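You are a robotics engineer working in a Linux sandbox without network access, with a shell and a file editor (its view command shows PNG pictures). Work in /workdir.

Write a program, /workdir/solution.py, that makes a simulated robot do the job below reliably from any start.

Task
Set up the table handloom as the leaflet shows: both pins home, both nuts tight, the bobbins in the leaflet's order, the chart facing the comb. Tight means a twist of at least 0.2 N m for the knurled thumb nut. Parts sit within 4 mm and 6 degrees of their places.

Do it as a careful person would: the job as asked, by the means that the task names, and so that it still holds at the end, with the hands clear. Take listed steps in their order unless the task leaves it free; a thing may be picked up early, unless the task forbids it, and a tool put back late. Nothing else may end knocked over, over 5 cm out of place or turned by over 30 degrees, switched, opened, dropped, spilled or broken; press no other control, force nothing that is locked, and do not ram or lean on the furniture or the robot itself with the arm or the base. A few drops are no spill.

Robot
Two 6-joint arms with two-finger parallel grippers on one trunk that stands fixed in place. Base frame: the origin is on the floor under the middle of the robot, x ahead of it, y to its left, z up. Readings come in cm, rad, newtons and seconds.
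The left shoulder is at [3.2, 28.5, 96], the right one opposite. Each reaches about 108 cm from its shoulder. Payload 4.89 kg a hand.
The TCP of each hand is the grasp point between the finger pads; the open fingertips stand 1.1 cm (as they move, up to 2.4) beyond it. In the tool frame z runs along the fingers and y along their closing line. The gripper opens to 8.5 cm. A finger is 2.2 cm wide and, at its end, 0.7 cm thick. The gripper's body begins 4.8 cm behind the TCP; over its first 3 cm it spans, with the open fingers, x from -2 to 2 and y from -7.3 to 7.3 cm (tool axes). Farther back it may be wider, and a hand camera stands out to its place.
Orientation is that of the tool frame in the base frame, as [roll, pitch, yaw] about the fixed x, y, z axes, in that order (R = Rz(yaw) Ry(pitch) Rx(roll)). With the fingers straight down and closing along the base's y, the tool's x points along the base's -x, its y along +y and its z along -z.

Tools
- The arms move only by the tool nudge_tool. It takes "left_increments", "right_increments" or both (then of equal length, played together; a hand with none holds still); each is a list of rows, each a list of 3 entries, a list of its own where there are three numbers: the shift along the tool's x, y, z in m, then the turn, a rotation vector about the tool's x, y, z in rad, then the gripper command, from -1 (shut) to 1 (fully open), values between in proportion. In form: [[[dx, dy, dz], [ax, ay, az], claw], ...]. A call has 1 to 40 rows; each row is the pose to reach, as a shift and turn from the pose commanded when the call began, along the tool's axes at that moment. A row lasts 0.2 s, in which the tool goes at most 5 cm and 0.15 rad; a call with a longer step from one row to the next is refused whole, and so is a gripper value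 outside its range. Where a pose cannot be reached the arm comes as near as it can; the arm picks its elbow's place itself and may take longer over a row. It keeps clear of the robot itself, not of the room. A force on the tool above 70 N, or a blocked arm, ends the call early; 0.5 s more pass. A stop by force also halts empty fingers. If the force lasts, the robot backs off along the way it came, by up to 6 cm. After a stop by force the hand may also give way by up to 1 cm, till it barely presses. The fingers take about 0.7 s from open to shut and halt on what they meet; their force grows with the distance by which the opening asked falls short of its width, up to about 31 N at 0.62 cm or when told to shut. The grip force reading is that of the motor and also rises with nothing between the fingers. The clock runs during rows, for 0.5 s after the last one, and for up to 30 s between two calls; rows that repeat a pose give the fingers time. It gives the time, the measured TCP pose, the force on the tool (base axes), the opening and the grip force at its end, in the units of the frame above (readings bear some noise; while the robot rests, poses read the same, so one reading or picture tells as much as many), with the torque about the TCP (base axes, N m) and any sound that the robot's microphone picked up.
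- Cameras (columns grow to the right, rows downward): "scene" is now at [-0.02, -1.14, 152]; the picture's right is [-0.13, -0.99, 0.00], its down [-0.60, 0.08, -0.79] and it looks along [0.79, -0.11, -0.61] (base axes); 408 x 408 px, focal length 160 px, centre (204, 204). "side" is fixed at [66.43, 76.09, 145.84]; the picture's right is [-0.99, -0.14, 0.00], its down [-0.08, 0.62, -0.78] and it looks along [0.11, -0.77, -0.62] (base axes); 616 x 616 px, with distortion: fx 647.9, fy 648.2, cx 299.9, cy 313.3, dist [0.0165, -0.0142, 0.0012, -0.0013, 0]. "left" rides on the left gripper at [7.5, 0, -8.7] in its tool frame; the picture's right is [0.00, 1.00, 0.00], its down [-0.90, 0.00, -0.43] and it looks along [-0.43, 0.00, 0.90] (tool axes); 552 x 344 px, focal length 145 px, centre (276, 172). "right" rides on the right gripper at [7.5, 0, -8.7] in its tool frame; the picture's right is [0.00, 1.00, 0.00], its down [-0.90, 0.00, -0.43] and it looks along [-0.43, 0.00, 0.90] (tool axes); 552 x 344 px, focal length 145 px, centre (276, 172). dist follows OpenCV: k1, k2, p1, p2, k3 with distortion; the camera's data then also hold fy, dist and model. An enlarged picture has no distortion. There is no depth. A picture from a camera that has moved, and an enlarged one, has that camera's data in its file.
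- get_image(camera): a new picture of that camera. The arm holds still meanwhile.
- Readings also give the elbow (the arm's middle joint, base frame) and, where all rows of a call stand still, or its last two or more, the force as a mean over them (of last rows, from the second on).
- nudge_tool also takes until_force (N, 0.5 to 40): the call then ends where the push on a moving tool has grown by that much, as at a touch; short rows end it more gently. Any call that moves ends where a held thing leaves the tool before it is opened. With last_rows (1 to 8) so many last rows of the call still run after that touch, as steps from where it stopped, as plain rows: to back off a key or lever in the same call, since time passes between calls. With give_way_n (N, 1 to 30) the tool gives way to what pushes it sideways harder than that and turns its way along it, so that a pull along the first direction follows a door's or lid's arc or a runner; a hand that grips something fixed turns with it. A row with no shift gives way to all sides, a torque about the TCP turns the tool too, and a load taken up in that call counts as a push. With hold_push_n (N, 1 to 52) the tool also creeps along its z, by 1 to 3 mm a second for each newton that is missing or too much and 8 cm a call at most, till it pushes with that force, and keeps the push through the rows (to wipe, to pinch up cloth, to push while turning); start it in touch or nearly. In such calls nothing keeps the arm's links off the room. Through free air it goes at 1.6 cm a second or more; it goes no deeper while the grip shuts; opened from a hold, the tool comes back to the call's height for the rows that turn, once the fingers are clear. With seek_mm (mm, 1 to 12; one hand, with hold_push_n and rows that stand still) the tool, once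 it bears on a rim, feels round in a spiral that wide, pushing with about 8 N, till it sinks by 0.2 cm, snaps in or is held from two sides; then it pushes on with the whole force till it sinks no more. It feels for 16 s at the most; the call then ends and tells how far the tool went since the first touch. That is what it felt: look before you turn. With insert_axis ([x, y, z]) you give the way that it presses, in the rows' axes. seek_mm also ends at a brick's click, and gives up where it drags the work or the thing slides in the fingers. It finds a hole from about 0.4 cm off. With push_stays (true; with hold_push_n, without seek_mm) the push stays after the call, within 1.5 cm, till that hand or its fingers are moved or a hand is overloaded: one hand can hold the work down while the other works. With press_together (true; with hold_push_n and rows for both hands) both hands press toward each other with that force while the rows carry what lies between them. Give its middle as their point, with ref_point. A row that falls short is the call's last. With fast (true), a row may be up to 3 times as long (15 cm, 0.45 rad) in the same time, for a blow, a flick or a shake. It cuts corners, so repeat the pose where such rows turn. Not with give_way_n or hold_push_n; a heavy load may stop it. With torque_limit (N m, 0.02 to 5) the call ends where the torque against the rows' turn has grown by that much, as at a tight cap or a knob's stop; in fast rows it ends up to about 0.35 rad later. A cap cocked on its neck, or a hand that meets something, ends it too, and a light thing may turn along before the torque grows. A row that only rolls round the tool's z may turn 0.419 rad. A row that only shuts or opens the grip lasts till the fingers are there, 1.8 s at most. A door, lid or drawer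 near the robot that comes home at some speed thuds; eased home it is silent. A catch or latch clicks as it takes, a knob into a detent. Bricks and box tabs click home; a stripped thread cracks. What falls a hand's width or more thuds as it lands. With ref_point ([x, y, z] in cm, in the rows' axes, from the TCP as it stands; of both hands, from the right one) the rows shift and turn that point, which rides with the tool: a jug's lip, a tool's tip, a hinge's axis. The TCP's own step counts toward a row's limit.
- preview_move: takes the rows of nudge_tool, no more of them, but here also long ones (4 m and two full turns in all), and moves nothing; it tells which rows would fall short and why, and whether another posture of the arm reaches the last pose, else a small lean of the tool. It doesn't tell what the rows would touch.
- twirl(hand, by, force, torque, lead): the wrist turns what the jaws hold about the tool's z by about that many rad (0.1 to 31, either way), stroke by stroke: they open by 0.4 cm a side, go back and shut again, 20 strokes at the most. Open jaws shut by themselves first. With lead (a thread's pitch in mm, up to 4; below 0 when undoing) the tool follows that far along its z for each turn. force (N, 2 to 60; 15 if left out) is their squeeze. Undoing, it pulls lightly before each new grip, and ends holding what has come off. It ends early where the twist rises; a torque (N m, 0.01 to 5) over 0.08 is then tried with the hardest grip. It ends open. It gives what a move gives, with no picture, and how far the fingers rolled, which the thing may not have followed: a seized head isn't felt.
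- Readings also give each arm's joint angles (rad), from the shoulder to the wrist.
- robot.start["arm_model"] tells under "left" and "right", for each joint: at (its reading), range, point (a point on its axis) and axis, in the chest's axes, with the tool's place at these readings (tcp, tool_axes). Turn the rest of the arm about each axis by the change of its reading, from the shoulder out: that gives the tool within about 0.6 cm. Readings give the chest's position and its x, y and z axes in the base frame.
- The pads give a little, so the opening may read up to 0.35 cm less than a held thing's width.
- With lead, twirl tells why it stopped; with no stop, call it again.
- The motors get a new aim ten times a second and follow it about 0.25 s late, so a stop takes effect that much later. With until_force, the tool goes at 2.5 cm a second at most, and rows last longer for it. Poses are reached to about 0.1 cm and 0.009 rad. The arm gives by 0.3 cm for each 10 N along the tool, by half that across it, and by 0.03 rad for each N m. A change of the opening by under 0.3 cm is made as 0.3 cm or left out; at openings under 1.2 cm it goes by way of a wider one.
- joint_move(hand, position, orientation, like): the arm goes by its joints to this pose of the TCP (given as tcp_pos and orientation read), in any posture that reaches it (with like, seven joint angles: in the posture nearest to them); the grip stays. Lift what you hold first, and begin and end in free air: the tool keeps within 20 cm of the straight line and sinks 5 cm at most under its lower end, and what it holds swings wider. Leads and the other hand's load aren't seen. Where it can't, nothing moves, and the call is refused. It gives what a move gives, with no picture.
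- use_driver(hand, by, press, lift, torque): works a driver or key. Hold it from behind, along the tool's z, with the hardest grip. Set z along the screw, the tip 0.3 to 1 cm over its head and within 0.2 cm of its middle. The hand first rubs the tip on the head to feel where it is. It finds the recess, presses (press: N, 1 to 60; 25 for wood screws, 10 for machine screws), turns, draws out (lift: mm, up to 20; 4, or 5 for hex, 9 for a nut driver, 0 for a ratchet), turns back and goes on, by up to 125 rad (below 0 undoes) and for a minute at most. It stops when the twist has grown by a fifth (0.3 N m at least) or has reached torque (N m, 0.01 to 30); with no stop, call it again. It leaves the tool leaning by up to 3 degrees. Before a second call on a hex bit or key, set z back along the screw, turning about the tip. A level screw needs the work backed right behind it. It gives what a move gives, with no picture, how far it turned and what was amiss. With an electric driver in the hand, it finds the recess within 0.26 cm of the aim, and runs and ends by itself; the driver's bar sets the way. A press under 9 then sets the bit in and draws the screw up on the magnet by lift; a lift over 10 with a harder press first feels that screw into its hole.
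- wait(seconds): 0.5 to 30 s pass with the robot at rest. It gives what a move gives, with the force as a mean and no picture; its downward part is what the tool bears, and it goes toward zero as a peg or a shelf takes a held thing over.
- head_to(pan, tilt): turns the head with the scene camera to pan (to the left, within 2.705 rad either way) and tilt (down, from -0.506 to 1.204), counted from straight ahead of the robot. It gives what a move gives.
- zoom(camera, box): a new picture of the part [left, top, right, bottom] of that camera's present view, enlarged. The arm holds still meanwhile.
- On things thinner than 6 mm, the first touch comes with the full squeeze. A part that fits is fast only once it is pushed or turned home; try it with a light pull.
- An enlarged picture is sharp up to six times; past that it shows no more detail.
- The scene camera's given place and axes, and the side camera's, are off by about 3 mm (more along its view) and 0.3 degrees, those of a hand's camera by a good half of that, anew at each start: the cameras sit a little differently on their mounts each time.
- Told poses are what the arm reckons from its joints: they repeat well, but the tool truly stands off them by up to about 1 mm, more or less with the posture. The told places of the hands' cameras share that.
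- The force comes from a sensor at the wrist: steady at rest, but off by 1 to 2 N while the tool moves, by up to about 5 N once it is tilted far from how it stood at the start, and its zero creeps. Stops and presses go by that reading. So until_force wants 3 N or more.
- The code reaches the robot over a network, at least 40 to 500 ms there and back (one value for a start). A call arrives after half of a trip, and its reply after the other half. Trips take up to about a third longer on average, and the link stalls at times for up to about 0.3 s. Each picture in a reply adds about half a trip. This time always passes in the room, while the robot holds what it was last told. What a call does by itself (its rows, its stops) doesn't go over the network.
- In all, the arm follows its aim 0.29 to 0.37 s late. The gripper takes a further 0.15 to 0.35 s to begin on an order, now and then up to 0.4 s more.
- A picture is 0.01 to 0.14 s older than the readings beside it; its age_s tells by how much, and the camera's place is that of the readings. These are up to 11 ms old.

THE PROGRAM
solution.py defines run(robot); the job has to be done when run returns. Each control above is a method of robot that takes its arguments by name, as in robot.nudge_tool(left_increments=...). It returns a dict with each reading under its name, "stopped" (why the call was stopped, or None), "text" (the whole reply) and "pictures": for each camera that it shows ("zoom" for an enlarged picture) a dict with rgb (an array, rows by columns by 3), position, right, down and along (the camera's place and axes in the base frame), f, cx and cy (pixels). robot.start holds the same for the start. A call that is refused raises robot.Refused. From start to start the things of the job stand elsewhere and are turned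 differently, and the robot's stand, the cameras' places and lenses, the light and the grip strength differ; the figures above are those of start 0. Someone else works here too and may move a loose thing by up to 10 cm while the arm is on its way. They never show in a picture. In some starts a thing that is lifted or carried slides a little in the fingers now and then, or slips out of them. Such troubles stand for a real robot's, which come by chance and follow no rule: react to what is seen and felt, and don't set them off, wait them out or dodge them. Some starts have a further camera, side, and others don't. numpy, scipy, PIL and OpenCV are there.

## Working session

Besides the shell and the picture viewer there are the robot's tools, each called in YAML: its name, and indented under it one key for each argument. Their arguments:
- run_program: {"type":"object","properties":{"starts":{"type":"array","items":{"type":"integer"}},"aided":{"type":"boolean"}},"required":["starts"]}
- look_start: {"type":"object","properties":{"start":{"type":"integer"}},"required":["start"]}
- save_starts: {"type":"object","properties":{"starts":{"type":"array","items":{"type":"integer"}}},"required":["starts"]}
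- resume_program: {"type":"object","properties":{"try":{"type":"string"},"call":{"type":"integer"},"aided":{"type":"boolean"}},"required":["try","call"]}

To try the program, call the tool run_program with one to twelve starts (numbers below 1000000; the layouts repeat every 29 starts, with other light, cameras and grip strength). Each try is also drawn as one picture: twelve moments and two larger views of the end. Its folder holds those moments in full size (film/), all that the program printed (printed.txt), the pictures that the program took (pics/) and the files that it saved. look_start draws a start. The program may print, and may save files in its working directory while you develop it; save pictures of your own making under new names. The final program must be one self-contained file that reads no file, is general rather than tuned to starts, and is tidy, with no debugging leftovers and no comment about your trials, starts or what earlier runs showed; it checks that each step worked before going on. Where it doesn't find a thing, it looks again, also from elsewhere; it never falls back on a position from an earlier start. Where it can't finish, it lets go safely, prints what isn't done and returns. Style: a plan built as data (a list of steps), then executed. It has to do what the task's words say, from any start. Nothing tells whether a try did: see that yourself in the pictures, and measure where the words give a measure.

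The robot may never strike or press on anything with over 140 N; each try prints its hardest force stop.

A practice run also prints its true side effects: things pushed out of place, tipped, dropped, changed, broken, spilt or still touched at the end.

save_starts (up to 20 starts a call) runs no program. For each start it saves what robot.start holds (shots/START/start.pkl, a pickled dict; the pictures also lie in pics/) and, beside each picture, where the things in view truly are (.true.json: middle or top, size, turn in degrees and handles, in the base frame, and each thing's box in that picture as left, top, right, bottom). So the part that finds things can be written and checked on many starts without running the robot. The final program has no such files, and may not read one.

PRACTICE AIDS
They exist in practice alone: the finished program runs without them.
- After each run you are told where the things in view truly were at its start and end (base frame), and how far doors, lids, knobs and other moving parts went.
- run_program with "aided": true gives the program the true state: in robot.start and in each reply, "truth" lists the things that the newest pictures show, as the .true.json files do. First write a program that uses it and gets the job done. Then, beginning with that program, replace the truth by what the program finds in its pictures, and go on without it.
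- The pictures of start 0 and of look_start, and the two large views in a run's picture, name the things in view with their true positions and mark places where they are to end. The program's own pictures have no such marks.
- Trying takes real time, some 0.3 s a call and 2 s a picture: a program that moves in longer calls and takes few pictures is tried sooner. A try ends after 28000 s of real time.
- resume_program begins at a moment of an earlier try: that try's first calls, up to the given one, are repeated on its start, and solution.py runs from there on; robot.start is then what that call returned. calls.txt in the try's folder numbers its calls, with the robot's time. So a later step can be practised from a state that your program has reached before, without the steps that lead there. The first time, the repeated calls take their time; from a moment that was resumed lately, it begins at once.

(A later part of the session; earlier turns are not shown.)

```bash
cd /workdir; cat src/a_geometry.py src/b_parts.py
```

```text
import functools
import heapq
import itertools
import math
from collections import Counter, namedtuple

import cv2
import numpy as np
from scipy.optimize import linear_sum_assignment
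from scipy.spatial import ConvexHull
from scipy.spatial.transform import Rotation

X, Y, Z = np.eye(3)


class Trouble(Exception):
    """Something did not go as planned; the step may be tried again."""


# ---------------------------------------------------------------- rigid motions (cm, degrees)

def rigid(place=(0, 0, 0), axes=np.eye(3)):
    pose = np.eye(4)
    pose[:3, :3], pose[:3, 3] = axes, place
    return pose


def shift(x=0.0, y=0.0, z=0.0):
    return rigid((x, y, z))


def turn(axis, degrees):
    return rigid(axes=Rotation.from_rotvec(unit(axis) * math.radians(degrees)).as_matrix())


def unit(vector):
    return vector / np.maximum(np.linalg.norm(vector, axis=-1, keepdims=True), 1e-12)


def inverse(pose):
    return rigid(-pose[:3, :3].T @ pose[:3, 3], pose[:3, :3].T)


def carry(pose, points):
    return np.asarray(points, float) @ pose[:3, :3].T + pose[:3, 3]


def from_twist(twist):
    return rigid(twist[:3], Rotation.from_rotvec(twist[3:]).as_matrix())


def to_twist(pose):
    return np.r_[pose[:3, 3], Rotation.from_matrix(pose[:3, :3]).as_rotvec()]


def blend(first, second, share):
    return first @ from_twist(share * to_twist(inverse(first) @ second))


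def swing(start, end):
    """The least turn that takes one direction to another."""
    return turn(np.cross(start, end) + 1e-9 * crosswise(unit(start))[0], angle_between(start, end))


def gap_between(first, second):
    """Distance (cm) and angle (degrees) between two poses."""
    twist = to_twist(inverse(first) @ second)
    return np.linalg.norm(twist[:3]), math.degrees(np.linalg.norm(twist[3:]))


def angle_between(first, second):
    return math.degrees(math.acos(np.clip(unit(first) @ unit(second), -1, 1)))


def heading(vector):
    return math.degrees(math.atan2(vector[1], vector[0]))


def crosswise(axis):
    """Two unit vectors square to the axis and to each other."""
    first = unit(np.cross(axis, np.where(np.abs(axis[..., :1]) < 0.8, X, Y)))
    return first, np.cross(axis, first)


# ---------------------------------------------------------------- shapes

class Shape:
    """A rigid thing made of convex pieces, with the edges that a camera can see on it."""

    def __init__(self, spacing=0.3):
        self.spacing = spacing
        self.pieces, self.skin = [], []
        self.creases, self.lines, self.rings = [], [], []

    def along(self, start, end):
        count = max(1, round(np.linalg.norm(end - start) / self.spacing))
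        return start + np.outer((np.arange(count) + 0.5) / count, end - start)

    def solid(self, corners, edged=True):
        hull = ConvexHull(corners)
        self.pieces.append(np.unique(hull.equations.round(5), axis=0))
        self.skin += [hull.points, hull.points.mean(0)]
        for face, others in enumerate(hull.neighbors):
            for other in others[others > face]:
                flatness = hull.equations[face, :3] @ hull.equations[other, :3]
                start, end = hull.points[np.intersect1d(hull.simplices[face], hull.simplices[other])]
                if flatness < 0.999:
                    self.skin.append(self.along(start, end)[1::2])
                if edged and flatness < 0.94:
                    self.creases += [np.r_[point, unit(end - start)] for point in self.along(start, end)]
        return self

    def box(self, xs, ys, zs, edged=True):
        return self.solid(list(itertools.product(xs, ys, zs)), edged)

    def slab(self, xs, outline, edged=True):
        """An outline in y and z, drawn out along x."""
        return self.solid([(x, y, z) for x in xs for y, z in outline], edged)

    def line(self, start, end):
        start, end = np.array([start, end], float)
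        self.lines += [np.r_[point, unit(end - start)] for point in self.along(start, end)]

    def loop(self, corners):
        for start, end in itertools.pairwise(corners + corners[:1]):
            self.line(start, end)
        return self

    def circle(self, middle, axis, radius, store=None):
        first, second = crosswise(axis)
        count = max(10, round(2 * math.pi * radius / self.spacing))
        for angle in np.arange(count) * 2 * math.pi / count:
            out = first * math.cos(angle) + second * math.sin(angle)
            (self.lines if store is None else store).append(np.r_[middle + radius * out, np.cross(axis, out)])
        return self

    def round(self, origin, axis, profile, rims=()):
        """A turned piece; the profile lists (place along the axis, radius), rims picks its sharp rows."""
        first, second = crosswise(axis)
        spokes = [first * math.cos(a) + second * math.sin(a) for a in np.arange(12) * math.pi / 6]
        self.solid([origin + at * axis + radius * spoke for at, radius in profile for spoke in spokes], False)
        for start, end in itertools.pairwise(np.array(profile, float)):
            if end[0] - start[0] > 0.25:
                slope = (end[1] - start[1]) / (end[0] - start[0])
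                self.rings += [np.r_[origin + at * axis, axis, radius, slope] for at, radius in self.along(start, end)]
        for row in rims:
            self.circle(origin + profile[row][0] * axis, axis, profile[row][1], self.creases)
        return self

    def finish(self):
        faces = max(len(piece) for piece in self.pieces)
        self.planes = np.array([np.pad(piece, ((0, faces - len(piece)), (0, 0)), 'edge') for piece in self.pieces])
        self.skin = np.vstack(self.skin)
        self.low, self.high = self.skin.min(0), self.skin.max(0)
        self.middle = (self.low + self.high) / 2
        self.reach = np.linalg.norm(self.skin - self.middle, axis=1).max()
        scatter = np.random.default_rng(0).uniform(self.low, self.high, (2000, 3))
        self.core = scatter[self.clearance(scatter) < -0.12][:150]
        creases = np.reshape(self.creases, (-1, 6))
        first, second = crosswise(creases[:, 3:])
        buried = sum(self.clearance(creases[:, :3] + 0.06 * (first * math.cos(a) + second * math.sin(a))) < 0
                     for a in (np.arange(16) + 0.5) * math.pi / 8)
        self.edges = np.vstack([creases[(buried < 8) | ((buried > 8) & (buried < 15))], np.reshape(self.lines, (-1, 6))])
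        self.rings = np.reshape(self.rings, (-1, 8))
        return self

    def clearance(self, points):
        """About how far each point lies outside the shape; below zero inside it."""
        return (self.planes[..., :3] @ points.T + self.planes[..., 3:]).max(1).min(0)

    def room(self, other, pose, enough):
        """The room, up to enough, between the shape and another that stands at this pose in its frame."""
        middle = carry(pose, other.middle)
        if np.linalg.norm(middle - np.clip(middle, self.low, self.high)) > other.reach + enough:
            return enough
        for body, points in ((self, carry(pose, other.skin)), (other, carry(inverse(pose), self.skin))):
            near = points[((points > body.low - enough) & (points < body.high + enough)).all(1)]
            enough = min(enough, body.clearance(near).min(initial=enough))
        return enough

    def hides(self, points, eye):
        """Which points the shape covers for an eye, all in the shape's own frame."""
        rays = eye - points
        nearest = np.clip(((self.middle - points) * rays).sum(1) / (rays ** 2).sum(1), 0, 1)
        near = np.linalg.norm(points + nearest[:, None] * rays - self.middle, axis=1) < self.reach
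        height = self.planes[..., :3] @ points[near].T + self.planes[..., 3:] + 0.015
        rate = self.planes[..., :3] @ rays[near].T + 1e-9
        crossing = -height / rate
        enter, leave = np.where(rate < 0, crossing, 0).max(1), np.where(rate > 0, crossing, 1).min(1)
        near[near] = (np.maximum(enter, 0) < np.minimum(leave, 1)).any(0)
        return near

    def outline(self, eye):
        """Points and directions of the edges and the round silhouettes seen from the eye."""
        middle, axis, radius, slope = np.split(self.rings, [3, 6, 7], axis=1)
        height = ((eye - middle) * axis).sum(1, keepdims=True)
        across = eye - middle - height * axis
        cosine = (radius + slope * height) / np.linalg.norm(across, axis=1, keepdims=True)
        sine = np.sqrt(np.clip(1 - cosine ** 2, 0, 1))
        found = [self.edges]
        for side in (-1, 1):
            out = cosine * unit(across) + side * sine * np.cross(axis, unit(across))
            found.append(np.hstack([middle + radius * out, unit(axis + slope * out)])[sine[:, 0] > 0.3])
        found = np.vstack(found)
        found = found[~self.hides(found[:, :3], eye)]
        return found[:, :3], found[:, 3:]


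# ---------------------------------------------------------------- the kit
# Loom frame: origin under the middle of the base, x to the weaver's right, y to the back, z up.

POST_X, PLATE_TOP, SOCKET_TOP, SOCKET_FACE, SLOT_TOP, PIN_Z = 10.5, 1.8, 5.2, 2.58, 3.0, 3.38
COMB_Y, CHART_Y, CHART_HEIGHT, PRINT_MIDDLE = -5.69, 5.69, 10.0, 5.63
POST_LENGTH, STUD_LENGTH, HOOK_Y, HOOK_SEATS = 20.0, 2.2, 2.08, (6.2, 11.6, 16.6)
PIN_HEAD, PIN_SHANK = 2.4, 5.6
RAIL_THICKNESS, PEG_LENGTH, PEG_XS = 1.2, 2.4, (-7.5, -4.5, -1.5, 1.5, 4.5, 7.5)
NUT_RADIUS, NUT_HEIGHT, BOBBIN_RADIUS, BOBBIN_HEIGHT = 1.33, 1.8, 1.2, 3.6
SQUARE = ((-1, -1), (1, -1), (1, 1), (-1, 1))


def add_pocket(shape, x, y, inner, wall, foot, top):
    """Four walls round an opening whose mouth is chamfered."""
    outer = np.add(inner, wall)
    for side in (-1, 1):
        cuts = [[(side * near, foot), (side * far, foot), (side * far, top), (side * (near + 0.22), top),
                 (side * near, top - 0.25)] for near, far in zip(inner, outer)]
        shape.solid([(x + a, y + b, z) for a, z in cuts[0] for b in (-outer[1], outer[1])], False)
        shape.solid([(x + a, y + b, z) for b, z in cuts[1] for a in (-inner[0], inner[0])], False)
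    for half, z in ((outer, top), (outer, foot), (inner, top - 0.25)):
        shape.loop([(x + a * half[0], y + b * half[1], z) for a, b in SQUARE])
    for a, b in SQUARE:
        shape.line((x + a * outer[0], y + b * outer[1], foot), (x + a * outer[0], y + b * outer[1], top))


def base_shape():
    shape = Shape(0.4).box((-13.43, 13.43), (-7.14, 7.14), (0.05, PLATE_TOP - 0.05))
    for x in (-POST_X, POST_X):
        add_pocket(shape, x, 0, (0.82, 1.52), 1.0, PLATE_TOP - 0.05, SOCKET_TOP)
        for y in (-2.53, 2.53):
            shape.loop([(x + a * 0.46, y, PIN_Z + b * 0.46) for a, b in SQUARE])
    add_pocket(shape, 0, COMB_Y, (1.87, 0.37), 0.5, PLATE_TOP - 0.05, SLOT_TOP)
    add_pocket(shape, 0, CHART_Y, (4.1, 0.26), 0.5, PLATE_TOP - 0.05, SLOT_TOP)
    return shape.finish()


def upright_shape():
    shape = Shape(0.4).box((-0.79, 0.79), (-1.49, 1.49), (0, POST_LENGTH))
    bracket = ((1.49, -1.4), (3.3, -0.6), (3.3, 0), (1.49, 0))
    lip = ((2.66, 0), (3.3, 0), (3.3, 1.3), (3.0, 1.3), (2.66, 0.9))
    for side, z in [(-1, seat) for seat in HOOK_SEATS] + [(1, HOOK_SEATS[1])]:
        for outline in (bracket, lip):
            shape.slab((-0.79, 0.79), [(side * y, z + up) for y, up in outline])
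    return shape.round(POST_LENGTH * Z, Z, [(0, 0.29), (STUD_LENGTH - 0.1, 0.29), (STUD_LENGTH, 0.2)], [2]).finish()


def pin_shape():
    """The pin points along y; its origin is in the middle of the head's shoulder."""
    shape = Shape(0.2).box((-0.77, 0.77), (-PIN_HEAD, 0), (-0.77, 0.77))
    sections = ((0, 0.41), (PIN_SHANK - 0.2, 0.41), (PIN_SHANK, 0.22))
    return shape.solid([(a * half, y, b * half) for y, half in sections for a, b in SQUARE]).finish()


def comb_shape():
    shape = Shape(0.2).box((-1.8, 1.8), (-0.3, 0.3), (0, 3.2))
    return shape.round(0 * Z, Z, [(3.2, 0.6), (4.1, 0.8), (7.75, 0.8), (8.35, 0.5)], [3]).finish()


def chart_shape():
    """The printed face looks along -y."""
    shape = Shape(0.3).box((-3.98, 3.98), (-0.2, 0.2), (0, CHART_HEIGHT))
    for wide, high in ((3.5, 3.93), (2.47, 2.92)):
        shape.loop([(a * wide, -0.2, PRINT_MIDDLE + b * high) for a, b in SQUARE])
    return shape.loop([(0.93 * (a + b), -0.2, PRINT_MIDDLE + 0.93 * (a - b)) for a, b in SQUARE]).finish()


def spindle(shape):
    return shape.round(0 * X, X, [(-11.9, 0.42), (-11.8, 0.5), (11.8, 0.5), (11.9, 0.42)], [0, 3])


def beam_shape():
    profile = [(-9.55, 0.9), (-9.32, 1.125), (9.32, 1.125), (9.55, 0.9)]
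    return spindle(Shape(0.3)).round(0 * X, X, profile, [0, 3]).finish()


def rod_shape():
    shape = spindle(Shape(0.3))
    for start in (-9.55, 9.0):
        shape.round(0 * X, X, [(start, 0.9), (start + 0.55, 0.9)], [0, 1])
    return shape.finish()


def rail_shape():
    shape = Shape(0.3).box((-POST_X, POST_X), (-1.27, 1.27), (0, RAIL_THICKNESS))
    for x in (-POST_X, POST_X):
        shape.round(x * X, Z, [(0, 1.55), (RAIL_THICKNESS, 1.55)], [0, 1])
        shape.circle(x * X + RAIL_THICKNESS * Z, Z, 0.36)
    for x in PEG_XS:
        shape.round(x * X + RAIL_THICKNESS * Z, Z, [(0, 0.3), (PEG_LENGTH - 0.35, 0.3), (PEG_LENGTH, 0.15)], [2])
    return shape.finish()


def nut_shape():
    return Shape(0.15).round(0 * Z, Z, [(0, NUT_RADIUS), (NUT_HEIGHT, NUT_RADIUS)], [0, 1]).finish()


def bobbin_shape():
    shape = Shape(0.2).round(0 * Z, Z, [(0, BOBBIN_RADIUS), (BOBBIN_HEIGHT, BOBBIN_RADIUS)], [0, 1])
    return shape.circle(BOBBIN_HEIGHT * Z, Z, 0.48).circle(0 * Z, Z, 0.48).finish()


TRAY_FLOOR, TRAY_RIM, RACK_TOP = 0.6, 1.4, 1.6


def tray(xs, ys):
    shape = Shape(0.6).box(xs, ys, (0, TRAY_FLOOR), False)
    for side, inward in ((0, 0.5), (1, -0.5)):
        shape.box((xs[side], xs[side] + inward), ys, (0, TRAY_RIM), False)
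        shape.box(xs, (ys[side], ys[side] + inward), (0, TRAY_RIM), False)
        for z in (0.1, TRAY_RIM):
            shape.line((xs[side], ys[0] + 2, z), (xs[side], ys[1] - 2, z))
            shape.line((xs[0] + 2, ys[side], z), (xs[1] - 2, ys[side], z))
    return shape


POCKETS = (('upright', 4.5, 16.23), ('upright', -8.5, 16.23), ('comb', 7.5, 7.73), ('chart', -6.03, 7.73))


def holder_tray_shape():
    """The tray of the small parts, with pockets for those that stand on end."""
    shape = tray((-13.4, 13.45), (-10.3, 20.55))
    sizes = {'upright': ((0.85, 1.55), 0.95, 2), 'comb': ((1.87, 0.37), 0.5, 1.2), 'chart': ((4.1, 0.26), 0.5, 1.2)}
    for name, x, y in POCKETS:
        inner, wall, height = sizes[name]
        add_pocket(shape, x, y, inner, wall, TRAY_FLOOR, TRAY_FLOOR + height)
    return shape.finish()


def rack_tray_shape():
    """The tray of the long parts, which lie along y between the lugs of two bars."""
    shape = tray((-15, 11.95), (-15.35, 15.35))
    for y in (-6, 6):
        shape.box((-13.5, 10.5), (y - 0.5, y + 0.5), (TRAY_FLOOR, RACK_TOP))
        shape.box((-6.6, 9.5), (y - 0.45, y + 0.45), (RACK_TOP + 0.1, RACK_TOP + 0.6), False)
    return shape.finish()


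def on_sheet(x, y):
    """A point of the leaflet's leaning sheet, from the middle of its lower edge."""
    return (x, 0.5 * y, 0.7 + 0.866 * y)


def on_plan(x, y):
    """Where a point of the loom is drawn in the leaflet's view from above."""
    return on_sheet(15.15 + x / 3, 4.5 + y / 3)


def leaflet_shape():
    shape = Shape(1.2).slab((-21, 21), [on_sheet(0, 0)[1:], on_sheet(0, 29.7)[1:], (18, 0), (0, 0)], False)
    shape.loop([on_sheet(21 * a, 14.85 * (1 + b)) for a, b in SQUARE])
    shape.spacing = 0.3
    return shape.loop([on_plan(13.43 * a, 7.2 * b) for a, b in SQUARE]).finish()


# ---------------------------------------------------------------- kinds of things: how they lie and can be held
# Twins are the turns that leave a thing as it was; tugs are grips that will do to slide it, but not to lift it.
# Tints are those of its stuff, from full light to shade.

WIDEST = 8.5
Grip = namedtuple('Grip', 'pose width cost press', defaults=[0.0])
Kind = namedtuple('Kind', 'name shape twins keys grips rests tints tugs', defaults=[(), ()])
PALE_WOOD = ((0.04, 0.07), (0.08, 0.12), (0.13, 0.18))
DARK_WOOD = ((0.16, 0.13), (0.22, 0.2))
BRASS = ((0.15, 0.35), (0.18, 0.44))


def fingertip(gap):
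    """How far the fingertips stand beyond the TCP."""
    return math.sqrt(5.715 ** 2 - (gap / 2 - 0.49) ** 2) - 3.3


def grips_at(point, closing, width, cost=0.0, depths=(1.0, 0.5), leans=range(0, 360, 15)):
    """Tool poses that shut on a point of a part, from all round the closing line and to several depths."""
    found = []
    for across, lean, (rank, depth) in itertools.product((closing, -closing), leans, enumerate(depths)):
        ahead = carry(turn(closing, lean), X if closing[2] else -Z)
        axes = np.column_stack([np.cross(across, ahead), across, ahead])
        found.append(Grip(rigid(point, axes) @ shift(z=depth - fingertip(width)), width, cost + 0.3 * rank))
    return found


def spins(axis, step):
    return [turn(axis, angle) for angle in range(0, 360, step)]


def spindle_kind(name, shape, tints, width, depths, tugs=()):
    twins = [end @ spin for end in spins(Z, 180) for spin in spins(X, 15)]
    grips = [grip for x in (0, 3.2, 6.5) for grip in grips_at(x * X, Y, width, x / 8, depths, (0, -20, 20, -40, 40))]
    return Kind(name, shape, twins, [-11.9 * X, 11.9 * X], grips, [np.eye(4)], tints,
                [*grips_at(10.9 * X, Y, 1.0, 0, (0.6, 0.3, 0.15), (0,)), *tugs])


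def rail_grips(x):
    """Across the head rail's width; for a rail that has rolled over, across its corners or by an edge."""
    middle, cost, tilts = np.array([x, 0, RAIL_THICKNESS / 2]), x / 6, (0, -20, 20)
    grips = grips_at(middle, Y, 2.54, cost, (1.2, 0.8, 0.4), tilts + (-40, 40, 160, 180, 200))
    for roll in (-25, 25):
        grips += [grip._replace(pose=shift(*middle) @ turn(X, roll) @ grip.pose)
                  for grip in grips_at(0 * X, Y, 2.7, cost + 2, (0.7, 0.4), np.add(tilts, 180))]
    for roll in (-90, 90):
        grips += [grip._replace(pose=shift(*middle) @ turn(X, roll) @ grip.pose)
                  for grip in grips_at(0.95 * Z, Y, RAIL_THICKNESS, cost + 1, (0.5,), tilts)]
    return grips


SHALLOW = (0.1, -0.25)
UPRIGHT = Kind('upright', upright_shape(), [np.eye(4)], [0 * Z, POST_LENGTH * Z, 3 * Y],
               grips_at(17.4 * Z, X, 1.6) + grips_at(18.4 * Z, X, 1.6, 0.6) + grips_at(14 * Z, X, 1.6, 1)
               + grips_at(19.2 * Z, Y, 3, 1.5) + grips_at(14.05 * Z, Y, 3, 1.5) + grips_at(8.85 * Z, Y, 3, 2)
               + grips_at(14.05 * Z, Y, 3, 3, SHALLOW),
               [np.eye(4), turn(Y, 90), turn(Y, -90)], PALE_WOOD)
PIN = Kind('pin', pin_shape(), spins(Y, 90), [-PIN_HEAD * Y, PIN_SHANK * Y],
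           grips_at(-1.45 * Y, X, 1.6, depths=(0.6, 0.3, 0), leans=np.arange(-60, 61, 7.5))
           + [grip for y in (1.5, 3, 4.5) for grip in grips_at(y * Y, X, 0.82, 3 + y / 5, (0.4, 0.15), (0,))]
           + grips_at(1.6 * Y, Y, PIN_HEAD + PIN_SHANK, 5, (0.4, 0.15), (0, -15, 15)), [np.eye(4)], PALE_WOOD)
COMB = Kind('comb', comb_shape(), spins(Z, 180), [-1.8 * X, 1.8 * X, 8 * Z],
            grips_at(5.8 * Z, X, 1.6) + grips_at(5.8 * Z, Y, 1.6, 0.2) + grips_at(6.8 * Z, X, 1.6, 0.6)
            + grips_at(6 * Z, X, 1.6, 2, SHALLOW),
            [np.eye(4), turn(X, 90)], DARK_WOOD)
CHART = Kind('chart', chart_shape(), [np.eye(4)], [-4 * X, 4 * X, CHART_HEIGHT * Z],
             [grip for x in (0, -2.6, 2.6) for grip in grips_at((x, 0, 8.4), Y, 0.4, abs(x) / 8, (2, 1.2, 0.5))]
             + grips_at(8.6 * Z, X, 7.96, 5, (1.0,)) + grips_at(4.5 * Z, X, 7.96, 6, (0.5, 0.09), (-90, 90)),
             [np.eye(4), turn(X, 90), turn(X, -90)])
BEAM = spindle_kind('beam', beam_shape(), PALE_WOOD, 2.2, (1.3, 0.8, 0.5))
ROD = spindle_kind('rod', rod_shape(), DARK_WOOD, 1.0, (1.1, 0.75, 0.5, 0.3),
                   [grip._replace(press=0.25) for grip in grips_at((9.275, 0, 0.9), X, 0.55, 1, (0.28,), (0,))])
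RAIL = Kind('head rail', rail_shape(), spins(Z, 180), [-POST_X * X, POST_X * X, 3 * Z],
            [grip for x in (0, 3, 6) for grip in rail_grips(x)], [turn(X, roll) for roll in (0, 90, 120, 150, 180)],
            DARK_WOOD, grips_at((1.5, 0, 2.6), Y, 0.6, leans=(0, -20, 20)))
NUT = Kind('nut', nut_shape(), spins(Z, 15), [0 * Z, NUT_HEIGHT * Z],
           grips_at(0.9 * Z, Y, 2.6, depths=(0.5, 0.2, -0.1)), [turn(X, roll) for roll in (0, 90, 180)], BRASS)
BOBBIN = Kind('bobbin', bobbin_shape(), spins(Z, 15), [0 * Z, BOBBIN_HEIGHT * Z],
              grips_at(2.2 * Z, Y, 2.4, depths=(1.4, 0.9, 0.5, 0.2)), [np.eye(4), turn(X, 90)])
BASE, HOLDER, RACK, LEAFLET = (
    Kind(name, shape, [np.eye(4)], [shape.low, shape.high], [], [np.eye(4)], (), tugs) for name, shape, tugs in (
        ('base', base_shape(), grips_at((0, COMB_Y, 2.5), X, 4.74, depths=(0.3, -0.1), leans=range(-60, 61, 20))),
        ('tray', holder_tray_shape(), []), ('rack', rack_tray_shape(), []), ('leaflet', leaflet_shape(), [])))


def misplacement(kind, pose, goal):
    """How far a thing's ends lie from where they belong, whichever way round it lies."""
    keys = np.column_stack([kind.keys, np.ones(len(kind.keys))]).T
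    return np.linalg.norm((pose @ np.array(kind.twins) - goal) @ keys, axis=1).max(1).min()
```

```bash
cd /workdir; cat src/d_arm.py src/e_bench.py
```

```text
# ---------------------------------------------------------------- the arms

DOWN = rigid(axes=np.diag([-1.0, 1.0, -1.0]))
LENS = rigid((7.5, 0, -8.7), np.array([[0, -0.902, -0.431], [1, 0, 0], [0, -0.431, 0.902]]))
UPPER_ARM, FOREARM, WRIST_ASIDE, WRIST_LINK, HAND_LENGTH = 42.5, 39.2, 13.4, 10.0, 24.2
Posture = namedtuple('Posture', 'elbow pitch sway roll forearm wrist')


def strain(posture):
    """A cost that grows as the arm nears its full stretch or the ends of its wrist's range."""
    excess = (0.8 - posture.elbow, 0.55 - posture.elbow, abs(posture.sway) - 0.8, abs(posture.roll) - 2.2)
    return np.maximum(excess, 0) @ (2, 8, 2, 1)


def tool_axes(yaw=0.0, lean=0.0):
    """Fingers down with the camera toward the robot, then leant to point ahead and turned to the left."""
    return turn(Z, yaw) @ turn(Y, -lean) @ DOWN


@functools.cache
def hand_shape(gap):
    half, tip, crank = gap / 2, fingertip(gap), 0.8 * (1 - gap / WIDEST) - 0.12
    knee = np.array([3.7, -8.4]) + 3.17 * np.array([math.cos(crank), math.sin(crank)])
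    pad = [(half, tip), (half + 0.7, tip), (half + 0.7, tip - 3.75), (half, tip - 3.75)]
    backing = [(half + 0.7, tip - 0.4), (half + 1.25, tip - 0.8), (half + 1.3, tip - 3.75), (half + 0.7, tip - 3.75)]
    linkage = [(half + 0.1, tip - 3.75), (half + 1.4, tip - 3.7), (half + 3.2, tip - 4.7), knee + (0.1, 0.3),
               knee - (0.1, 0.6), (3, -9.5), (0.6, -7.8)]
    shape = Shape(0.3).box((-1.9, 1.9), (-3.9, 3.9), (-10, -4.8), False)
    for side, (wide, outline) in itertools.product((-1, 1), ((1.1, pad), (0.75, backing), (1.95, linkage))):
        shape.slab((-wide, wide), [(side * y, z) for y, z in outline], False)
    shape.solid(carry(LENS, list(itertools.product((-1.5, 1.5), (-1.5, 1.5), (-2.8, -0.6)))), False)
    shape.box((3.5, 7), (-1, 1), (-12.5, -9.6), False).box((-5.5, -3), (-2.2, 2.2), (-12.4, -8), False)
    shape.spacing = 1.0
    return shape.round(0 * Z, Z, [(-20, 3.9), (-8.5, 3.9)]).round(0 * Z, Z, [(-31, 5), (-20, 4.5)]).finish()


def pads_shape():
    """The edges of the wide open finger pads that the hand's own camera sees."""
    shape = Shape(0.1).box((-1.9, 1.9), (-3.9, 3.9), (-10, -4.8), False)
    for inner, outer in ((4.27, 4.87), (-4.27, -4.87)):
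        shape.line((-1.1, inner, -1.4), (-1.1, inner, 0.95))
        shape.line((-0.95, inner, 1.1), (0.95, inner, 1.1))
        shape.line((1.1, 1.02 * inner, 1.2), (1.1, 0.98 * outer, 1.2))
        shape.line((1.1, outer, 0.6), (1.1, outer, 1.1))
    return shape.finish()


FOREARM_SHAPE = Shape(2).round(0 * Z, Z, [(-6, 6.5), (FOREARM + 4, 5)]).finish()
WRIST_SHAPE = (Shape(2).round(0 * Z, Z, [(-WRIST_LINK - 6, 5), (0, 5)])
               .round(-WRIST_LINK * Z, Y, [(-WRIST_ASIDE - 5, 5), (0, 5)]).finish())


class Arm:
    """One arm: its readings, its reach, its moves and its camera."""

    def __init__(self, robot, name, side):
        self.robot, self.name, self.side = robot, name, side
        self.root = np.array([6.0, 42.0 * side, 96.0])
        self.hand, self.load, self.claw, self.grasp, self.tare = Body(np.eye(4)), None, 1.0, 0.0, 0.0
        self.read(robot.start)
        self.camera = Camera(robot, name, HAND_CAMERA, self.hand)

    @property
    def pose(self):
        return self.hand.local

    @property
    def grip(self):
        return Grip(inverse(self.load.local), self.gap, 0.0)

    @property
    def has_dropped(self):
        return self.load is not None and self.gap < min(0.4 * self.grasp, 0.3)

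    def read(self, reply):
        axes = Rotation.from_euler('xyz', reply[f'{self.name}_orientation']).as_matrix()
        self.hand.local = rigid(reply[f'{self.name}_tcp_pos'], axes)
        self.gap = float(np.clip(reply[f'{self.name}_finger_gap'], 0, WIDEST))
        self.lift, self.stopped = reply[f'{self.name}_contact_force'][2], reply.get('stopped')
        return reply

    def posture(self, tool):
        """The elbow-up posture that gives a tool pose, or None if it lies too near a limit."""
        centre = tool[:3, 3] - HAND_LENGTH * tool[:3, 2] - self.root
        radius = math.hypot(centre[0], centre[1])
        if radius < 2 * WRIST_ASIDE:
            return None
        bearing = math.atan2(centre[1], centre[0]) + self.side * math.asin(WRIST_ASIDE / radius)
        plane = np.array([[math.cos(bearing), math.sin(bearing), 0], [-math.sin(bearing), math.cos(bearing), 0], Z])
        (out, _, up), axes = plane @ centre, plane @ tool[:3, :3]
        slant = math.atan2(-axes[2, 2], axes[0, 2]) % (2 * math.pi)
        link = np.array([math.sin(slant), 0, math.cos(slant)])
        out, up = out - WRIST_LINK * link[0], up - WRIST_LINK * link[2]
        elbow = math.acos(np.clip((out ** 2 + up ** 2 - UPPER_ARM ** 2 - FOREARM ** 2) / (2 * UPPER_ARM * FOREARM), -1, 1))
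        lift = math.atan2(out, up) - math.atan2(FOREARM * math.sin(elbow), UPPER_ARM + FOREARM * math.cos(elbow))
        pitch = (lift + elbow + math.pi - slant) % (2 * math.pi) - math.pi / 2
        sway, roll = math.asin(np.clip(axes[1, 2], -1, 1)), self.side * math.atan2(-link @ axes[:, 1], -link @ axes[:, 0])
        if not (0.28 < elbow < 2.6 and -0.9 < pitch < 3.6 and abs(sway) < 1.25 and abs(roll) < 2.9):
            return None
        frame = rigid(self.root, plane.T)
        forearm = frame @ shift(UPPER_ARM * math.sin(lift), 0, UPPER_ARM * math.cos(lift)) @ turn(Y, math.degrees(lift + elbow))
        across = -self.side * Y
        wrist = frame @ rigid(plane @ centre, np.column_stack([np.cross(across, link), across, link]))
        return Posture(elbow, pitch, sway, roll, forearm, wrist)

    def limbs(self, tool=None, gap=None):
        """The shapes and poses of the hand, wrist and forearm."""
        tool = self.pose if tool is None else tool
        posture = self.posture(tool)
        links = [(WRIST_SHAPE, posture.wrist), (FOREARM_SHAPE, posture.forearm)] if posture else []
        return [(hand_shape(round(5 * (self.gap if gap is None else gap)) / 5), tool)] + links

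    def move(self, waypoints, pace=4.0, rest=0, **options):
        """Goes through tool poses, easing in and out of each, at most pace cm a row."""
        poses, base = [], self.pose
        for start, end in itertools.pairwise([base] + list(waypoints)):
            distance, angle = gap_between(start, end)
            count = math.ceil(1.5 * max(distance / pace, angle / 7.5, 0.1))
            poses += [blend(start, end, share ** 2 * (3 - 2 * share)) for share in np.arange(1, count + 1) / count]
        poses += poses[-1:] * rest
        while poses:
            twists = [to_twist(inverse(base) @ pose) for pose in poses[:40]]
            twists = list(itertools.takewhile(lambda twist: np.linalg.norm(twist[3:]) < 2.8, twists))
            rows = [[(twist[:3] / 100).tolist(), twist[3:].tolist(), self.claw] for twist in twists]
            reply = self.read(self.robot.nudge_tool(**{f'{self.name}_increments': rows}, **options))
            base, poses = poses[len(rows) - 1], [] if self.stopped else poses[len(rows):]
        if self.has_dropped:
            raise Trouble(f'the {self.load.name} slipped out of the fingers')
        return reply

    def set_gap(self, gap):
        self.claw = min(2 * gap / WIDEST - 1, 1.0)
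        self.move([self.pose], rest=3)

    def seek(self, way):
        """Presses the held part lightly along a way and feels round with it till it sinks into an opening."""
        self.move([self.pose], rest=1, hold_push_n=9, seek_mm=4, insert_axis=(way @ self.pose[:3, :3]).tolist())

    def twirl(self, angle, torque, lead):
        """Screws the thing between the fingers in by one stroke; gives the angle (rad) that they rolled."""
        reply = self.read(self.robot.twirl(hand=self.name, by=angle, torque=torque, lead=lead))
        self.claw = 2 * self.gap / WIDEST - 1
        return reply['fingers rolled']


# ---------------------------------------------------------------- the bench: what is where, and ways through it

TABLE_TOP = 74.0
OPENING, SNUG, AMPLE, CROSSING, SWEEP = 1.4, 0.6, 0.6, 15, 57
BACK_OFF, LOOK_OFF = shift(z=-3), shift(-2.5, 0, -6)
EASY_AIM = tool_axes(lean=15)[:3, 2]
CUBE = np.array(list(itertools.product((-1, 1), repeat=3)))
ROOM_SHAPE = Shape(50).box((30, 160), (-110, 110), (-8, 0), False).box((106, 160), (-110, 110), (50, 90), False).finish()


def cheapest(options, surcharge):
    """Of (cost, option) pairs, the one whose cost and surcharge together are about the least."""
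    best = (math.inf, None)
    for cost, option in sorted(options, key=lambda pair: pair[0]):
        if cost + 0.15 >= best[0]:
            break
        best = min(best, (cost + surcharge(option), option), key=lambda pair: pair[0])
    return best


def stand_off(arm, tool):
    """Where the hand waits and looks before it closes in; nearer to the shoulder if the arm is too short."""
    poses = [shift(*pull * unit(arm.root - tool[:3, 3])) @ tool @ LOOK_OFF for pull in (0, 2, 4)]
    return next(filter(arm.posture, poses), poses[-1])


def stride(start, end):
    distance, angle = gap_between(start, end)
    return math.hypot(distance, angle / 5)


def gates(arm, tool):
    """Poses above a tool pose, drawn back toward the shoulder, and leant or turned for a longer reach."""
    outward = unit((tool[:3, 3] - arm.root) * (1, 1, 0))
    axes = rigid(axes=tool[:3, :3])
    leanings = [axes, turn(np.cross(outward, Z), 20) @ axes, tool_axes(heading(outward), 25)]
    return [tool @ shift(z=-back) for back in (6, 14)] + [
        shift(*tool[:3, 3] + rise * Z - pull * outward) @ leaning
        for rise, pull, leaning in itertools.product((5, 11, 18, 26), (0, 12), leanings)]


class Bench:
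    """The two arms and everything that has been found on the table."""

    def __init__(self, robot):
        self.robot = robot
        self.arms = [Arm(robot, 'left', 1), Arm(robot, 'right', -1)]
        self.head = Camera(robot, 'scene', HEAD_CAMERA)
        self.surroundings = Body(shift(z=TABLE_TOP), shape=ROOM_SHAPE, name='table and shelf')
        self.things, self.lost, self.eluded, self.tried = [], [], [], []
        self.loom, self.wanted, self.achieved = {}, None, set()

    @property
    def base(self):
        return self.loom['base']

    def all(self, kind):
        return [thing for thing in self.things if thing.kind is kind]

    def spare(self, kind):
        return [thing for thing in self.all(kind) if thing not in self.loom.values()]

    def lose(self, thing):
        """Notes that a thing is not where it was thought to be."""
        self.things.remove(thing)
        self.loom = {name: part for name, part in self.loom.items() if part is not thing or name == 'base'}
        self.lost.append(thing)

    def other(self, arm):
        return self.arms[arm is self.arms[0]]

    def holder(self, part):
        return next((arm for arm in self.arms if arm.load is part), None)

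    def obstacles(self, part=None):
        return [(thing.shape, thing.pose) for thing in [self.surroundings] + self.things if thing is not part]

    @staticmethod
    def room(movers, obstacles, enough):
        for shape, pose in movers:
            back = inverse(pose)
            for other, place in obstacles:
                enough = shape.room(other, back @ place, enough)
        return enough

    def room_around(self, arm, tool, enough):
        """The room, up to enough, that an arm and its load would have in a tool pose."""
        load = [(arm.load.shape, tool @ arm.load.local)] if arm.load else []
        return self.room(arm.limbs(tool) + load, self.obstacles(arm.load) + self.other(arm).limbs(), enough)

    def route(self, arm, target, margin):
        """The shortest clear way to a tool pose through gates above both ends, or None.

        The room that is asked for grows to the margin with the distance from the ends."""
        ends = [arm.pose, target]

        def is_free(tool):
            need = min(margin, 0.25 * min(gap_between(tool, end)[0] for end in ends) - 0.15)
            return self.room_around(arm, tool, need) >= need

        def is_clear(start, end):
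            tools = [blend(start, end, share) for share in np.linspace(0, 1, 2 + int(stride(start, end) / 1.5))]
            postures = [arm.posture(tool) for tool in tools[1:]]
            return (all(postures) and all(abs(one.roll - two.roll) < 1 for one, two in itertools.pairwise(postures))
                    and all(map(is_free, tools[:0:-4])) and all(map(is_free, tools[1:])))

        nodes = ends + [gate for end in ends for gate in gates(arm, end) if arm.posture(gate) and is_free(gate)]
        queue, routes = [(0.0, 0.0, 0, 0)], {}
        while queue and 1 not in routes:
            _, spent, node, before = heapq.heappop(queue)
            if node not in routes and (node == 0 or is_clear(nodes[before], nodes[node])):
                routes[node] = routes[before] + [nodes[node]] if node else []
                for onward in set(range(len(nodes))) - set(routes):
                    cost = spent + stride(nodes[node], nodes[onward]) + 3
                    heapq.heappush(queue, (cost + 1.5 * stride(nodes[onward], target), cost, onward, node))
        return routes.get(1)

    def back_out(self, arm):
        """Feels the hand out of a tight place, by the straight way that has the most room."""
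        def roominess(end):
            return sum(self.room_around(arm, blend(arm.pose, end, share), 1) for share in (0.15, 0.3, 0.5, 0.75, 1))

        ways = [arm.pose @ shift(z=-6)] + [shift(*6 * unit(way)) @ arm.pose for way in (Z, Z - X, -X, Z + Y, Z - Y)]
        arm.move([max(filter(arm.posture, ways), key=roominess, default=ways[0])], pace=0.5, until_force=8)

    def travel(self, arm, target):
        if stride(arm.pose, target) < 0.2:
            return
        route = self.route(arm, target, 1.8) or self.route(arm, target, 0.7)
        if not route and self.room_around(arm, arm.pose, 2) < 2:
            self.back_out(arm)
            route = self.route(arm, target, 0.7)
        if not route:
            raise Trouble(f'the {arm.name} hand has no clear way')
        arm.move(route)
        if not arm.stopped and gap_between(arm.pose, target)[0] > 0.25:
            arm.move([target], pace=1.0)
        if gap_between(arm.pose, target)[0] > 0.6:
            raise Trouble(f'the {arm.name} hand did not arrive ({arm.stopped})')

    def lookout(self, arm):
        """Where an idle hand waits, with its camera on the loom."""
        x, y = self.base.pose[:2, 3]
        return shift(x - 17, y + 40 * arm.side, TABLE_TOP + 32) @ turn(X, -30 * arm.side) @ tool_axes(lean=15)

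    def park(self, arm):
        if gap_between(arm.pose, self.lookout(arm))[0] > 3:
            self.travel(arm, self.lookout(arm))

    def limbs(self):
        return [limb for arm in self.arms for limb in arm.limbs()]

    def look(self, arm, regions):
        """Pictures of each region by the working hand's camera."""
        return [View(arm.camera.picture(region), arm.camera.mount, self.limbs()) for region in regions]

    def watch(self, arm, region):
        """Pictures of a region by the idle hand's camera and the head's, with mounts that a fit may shift."""
        return [View(camera.picture(region), Body(camera.mount.pose, HAND_CAMERA), self.limbs())
                for camera in (self.other(arm).camera, self.head)]


def around(points, margin):
    return (np.reshape(points, (-1, 1, 3)) + margin * CUBE).reshape(-1, 3)


def extent(thing, margin):
    return around(carry(thing.pose, thing.shape.middle + CUBE * (thing.shape.high - thing.shape.middle)), margin)


class Stop:
    """A pose in which a part is taken or left, and the offsets by which it comes there.

    A part that is to be screwed on wants a plumb hand that can roll either way from the loom's y."""

    def __init__(self, bench, part, pose, way=(3 * Z,), opening=OPENING, screwed=False, blockers=()):
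        self.bench, self.part, self.pose, self.way, self.opening = bench, part, pose, way, opening
        self.screwed, self.blockers, self.known = screwed, list(blockers), {}
        self.poses = pose @ np.array(spins(Z, 180) if screwed else part.kind.twins)

    def awkwardness(self, grip):
        """For each way round that the part may lie, how far the tool is from hanging easily."""
        tools = self.poses @ grip.pose
        lean = np.arccos(np.clip(tools[:, :3, 2] @ EASY_AIM, -1, 1))
        return np.where(self.screwed & (tools[:, 2, 2] > -0.995), np.inf, (lean / 0.7) ** 2 + 0.4 * (1 + tools[:, 0, 0]))

    def hindrance(self, arm, grip, pose):
        """What speaks against a grip here: little room, a strained arm, and having been tried in vain before."""
        tool, opened = pose @ grip.pose, min(grip.width + self.opening, WIDEST)
        stations = [(at, opened, [(self.part.shape, pose)]) for at in (tool, tool @ BACK_OFF, stand_off(arm, tool))]
        stations += [(shift(*offset) @ tool, grip.width, []) for offset in [0 * Z, *self.way]]
        postures = [arm.posture(station[0]) for station in stations]
        postures += [arm.posture(tool @ BACK_OFF @ turn(Z, roll)) for roll in (-SWEEP, SWEEP) if self.screwed]
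        if not all(postures) or arm.side * (self.bench.base.middle[1] - tool[1, 3]) > CROSSING:
            return math.inf
        obstacles, room = self.bench.obstacles(self.part) + self.blockers, AMPLE
        for station, gap, part in stations:
            room = self.bench.room(arm.limbs(station, gap), obstacles + part, room)
            if room < 0.1:
                return math.inf
        return 2 * (AMPLE - room) + max(map(strain, postures)) + 0.7 * sum(stride(tool, other) < 2.5 for other in self.bench.tried)

    def best(self, arm, grip):
        """The cost of this grip here, and the part's pose that goes with it."""
        key = (arm.name, grip.pose.tobytes())
            self.known[key] = cheapest(zip(self.awkwardness(grip), self.poses), lambda pose: self.hindrance(arm, grip, pose))


def best_hold(holds, stops):
    """Of (arm, grip) pairs, the easiest one that serves at all these stops, or None."""
    def surcharge(hold):
        total = 0.0
        for stop in stops:
            total += stop.best(*hold)[0] - stop.awkwardness(hold[1]).min() if total < math.inf else 0
        return total

    return cheapest([(hold[1].cost + sum(stop.awkwardness(hold[1]).min() for stop in stops), hold) for hold in holds],
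                    surcharge)[1]
```

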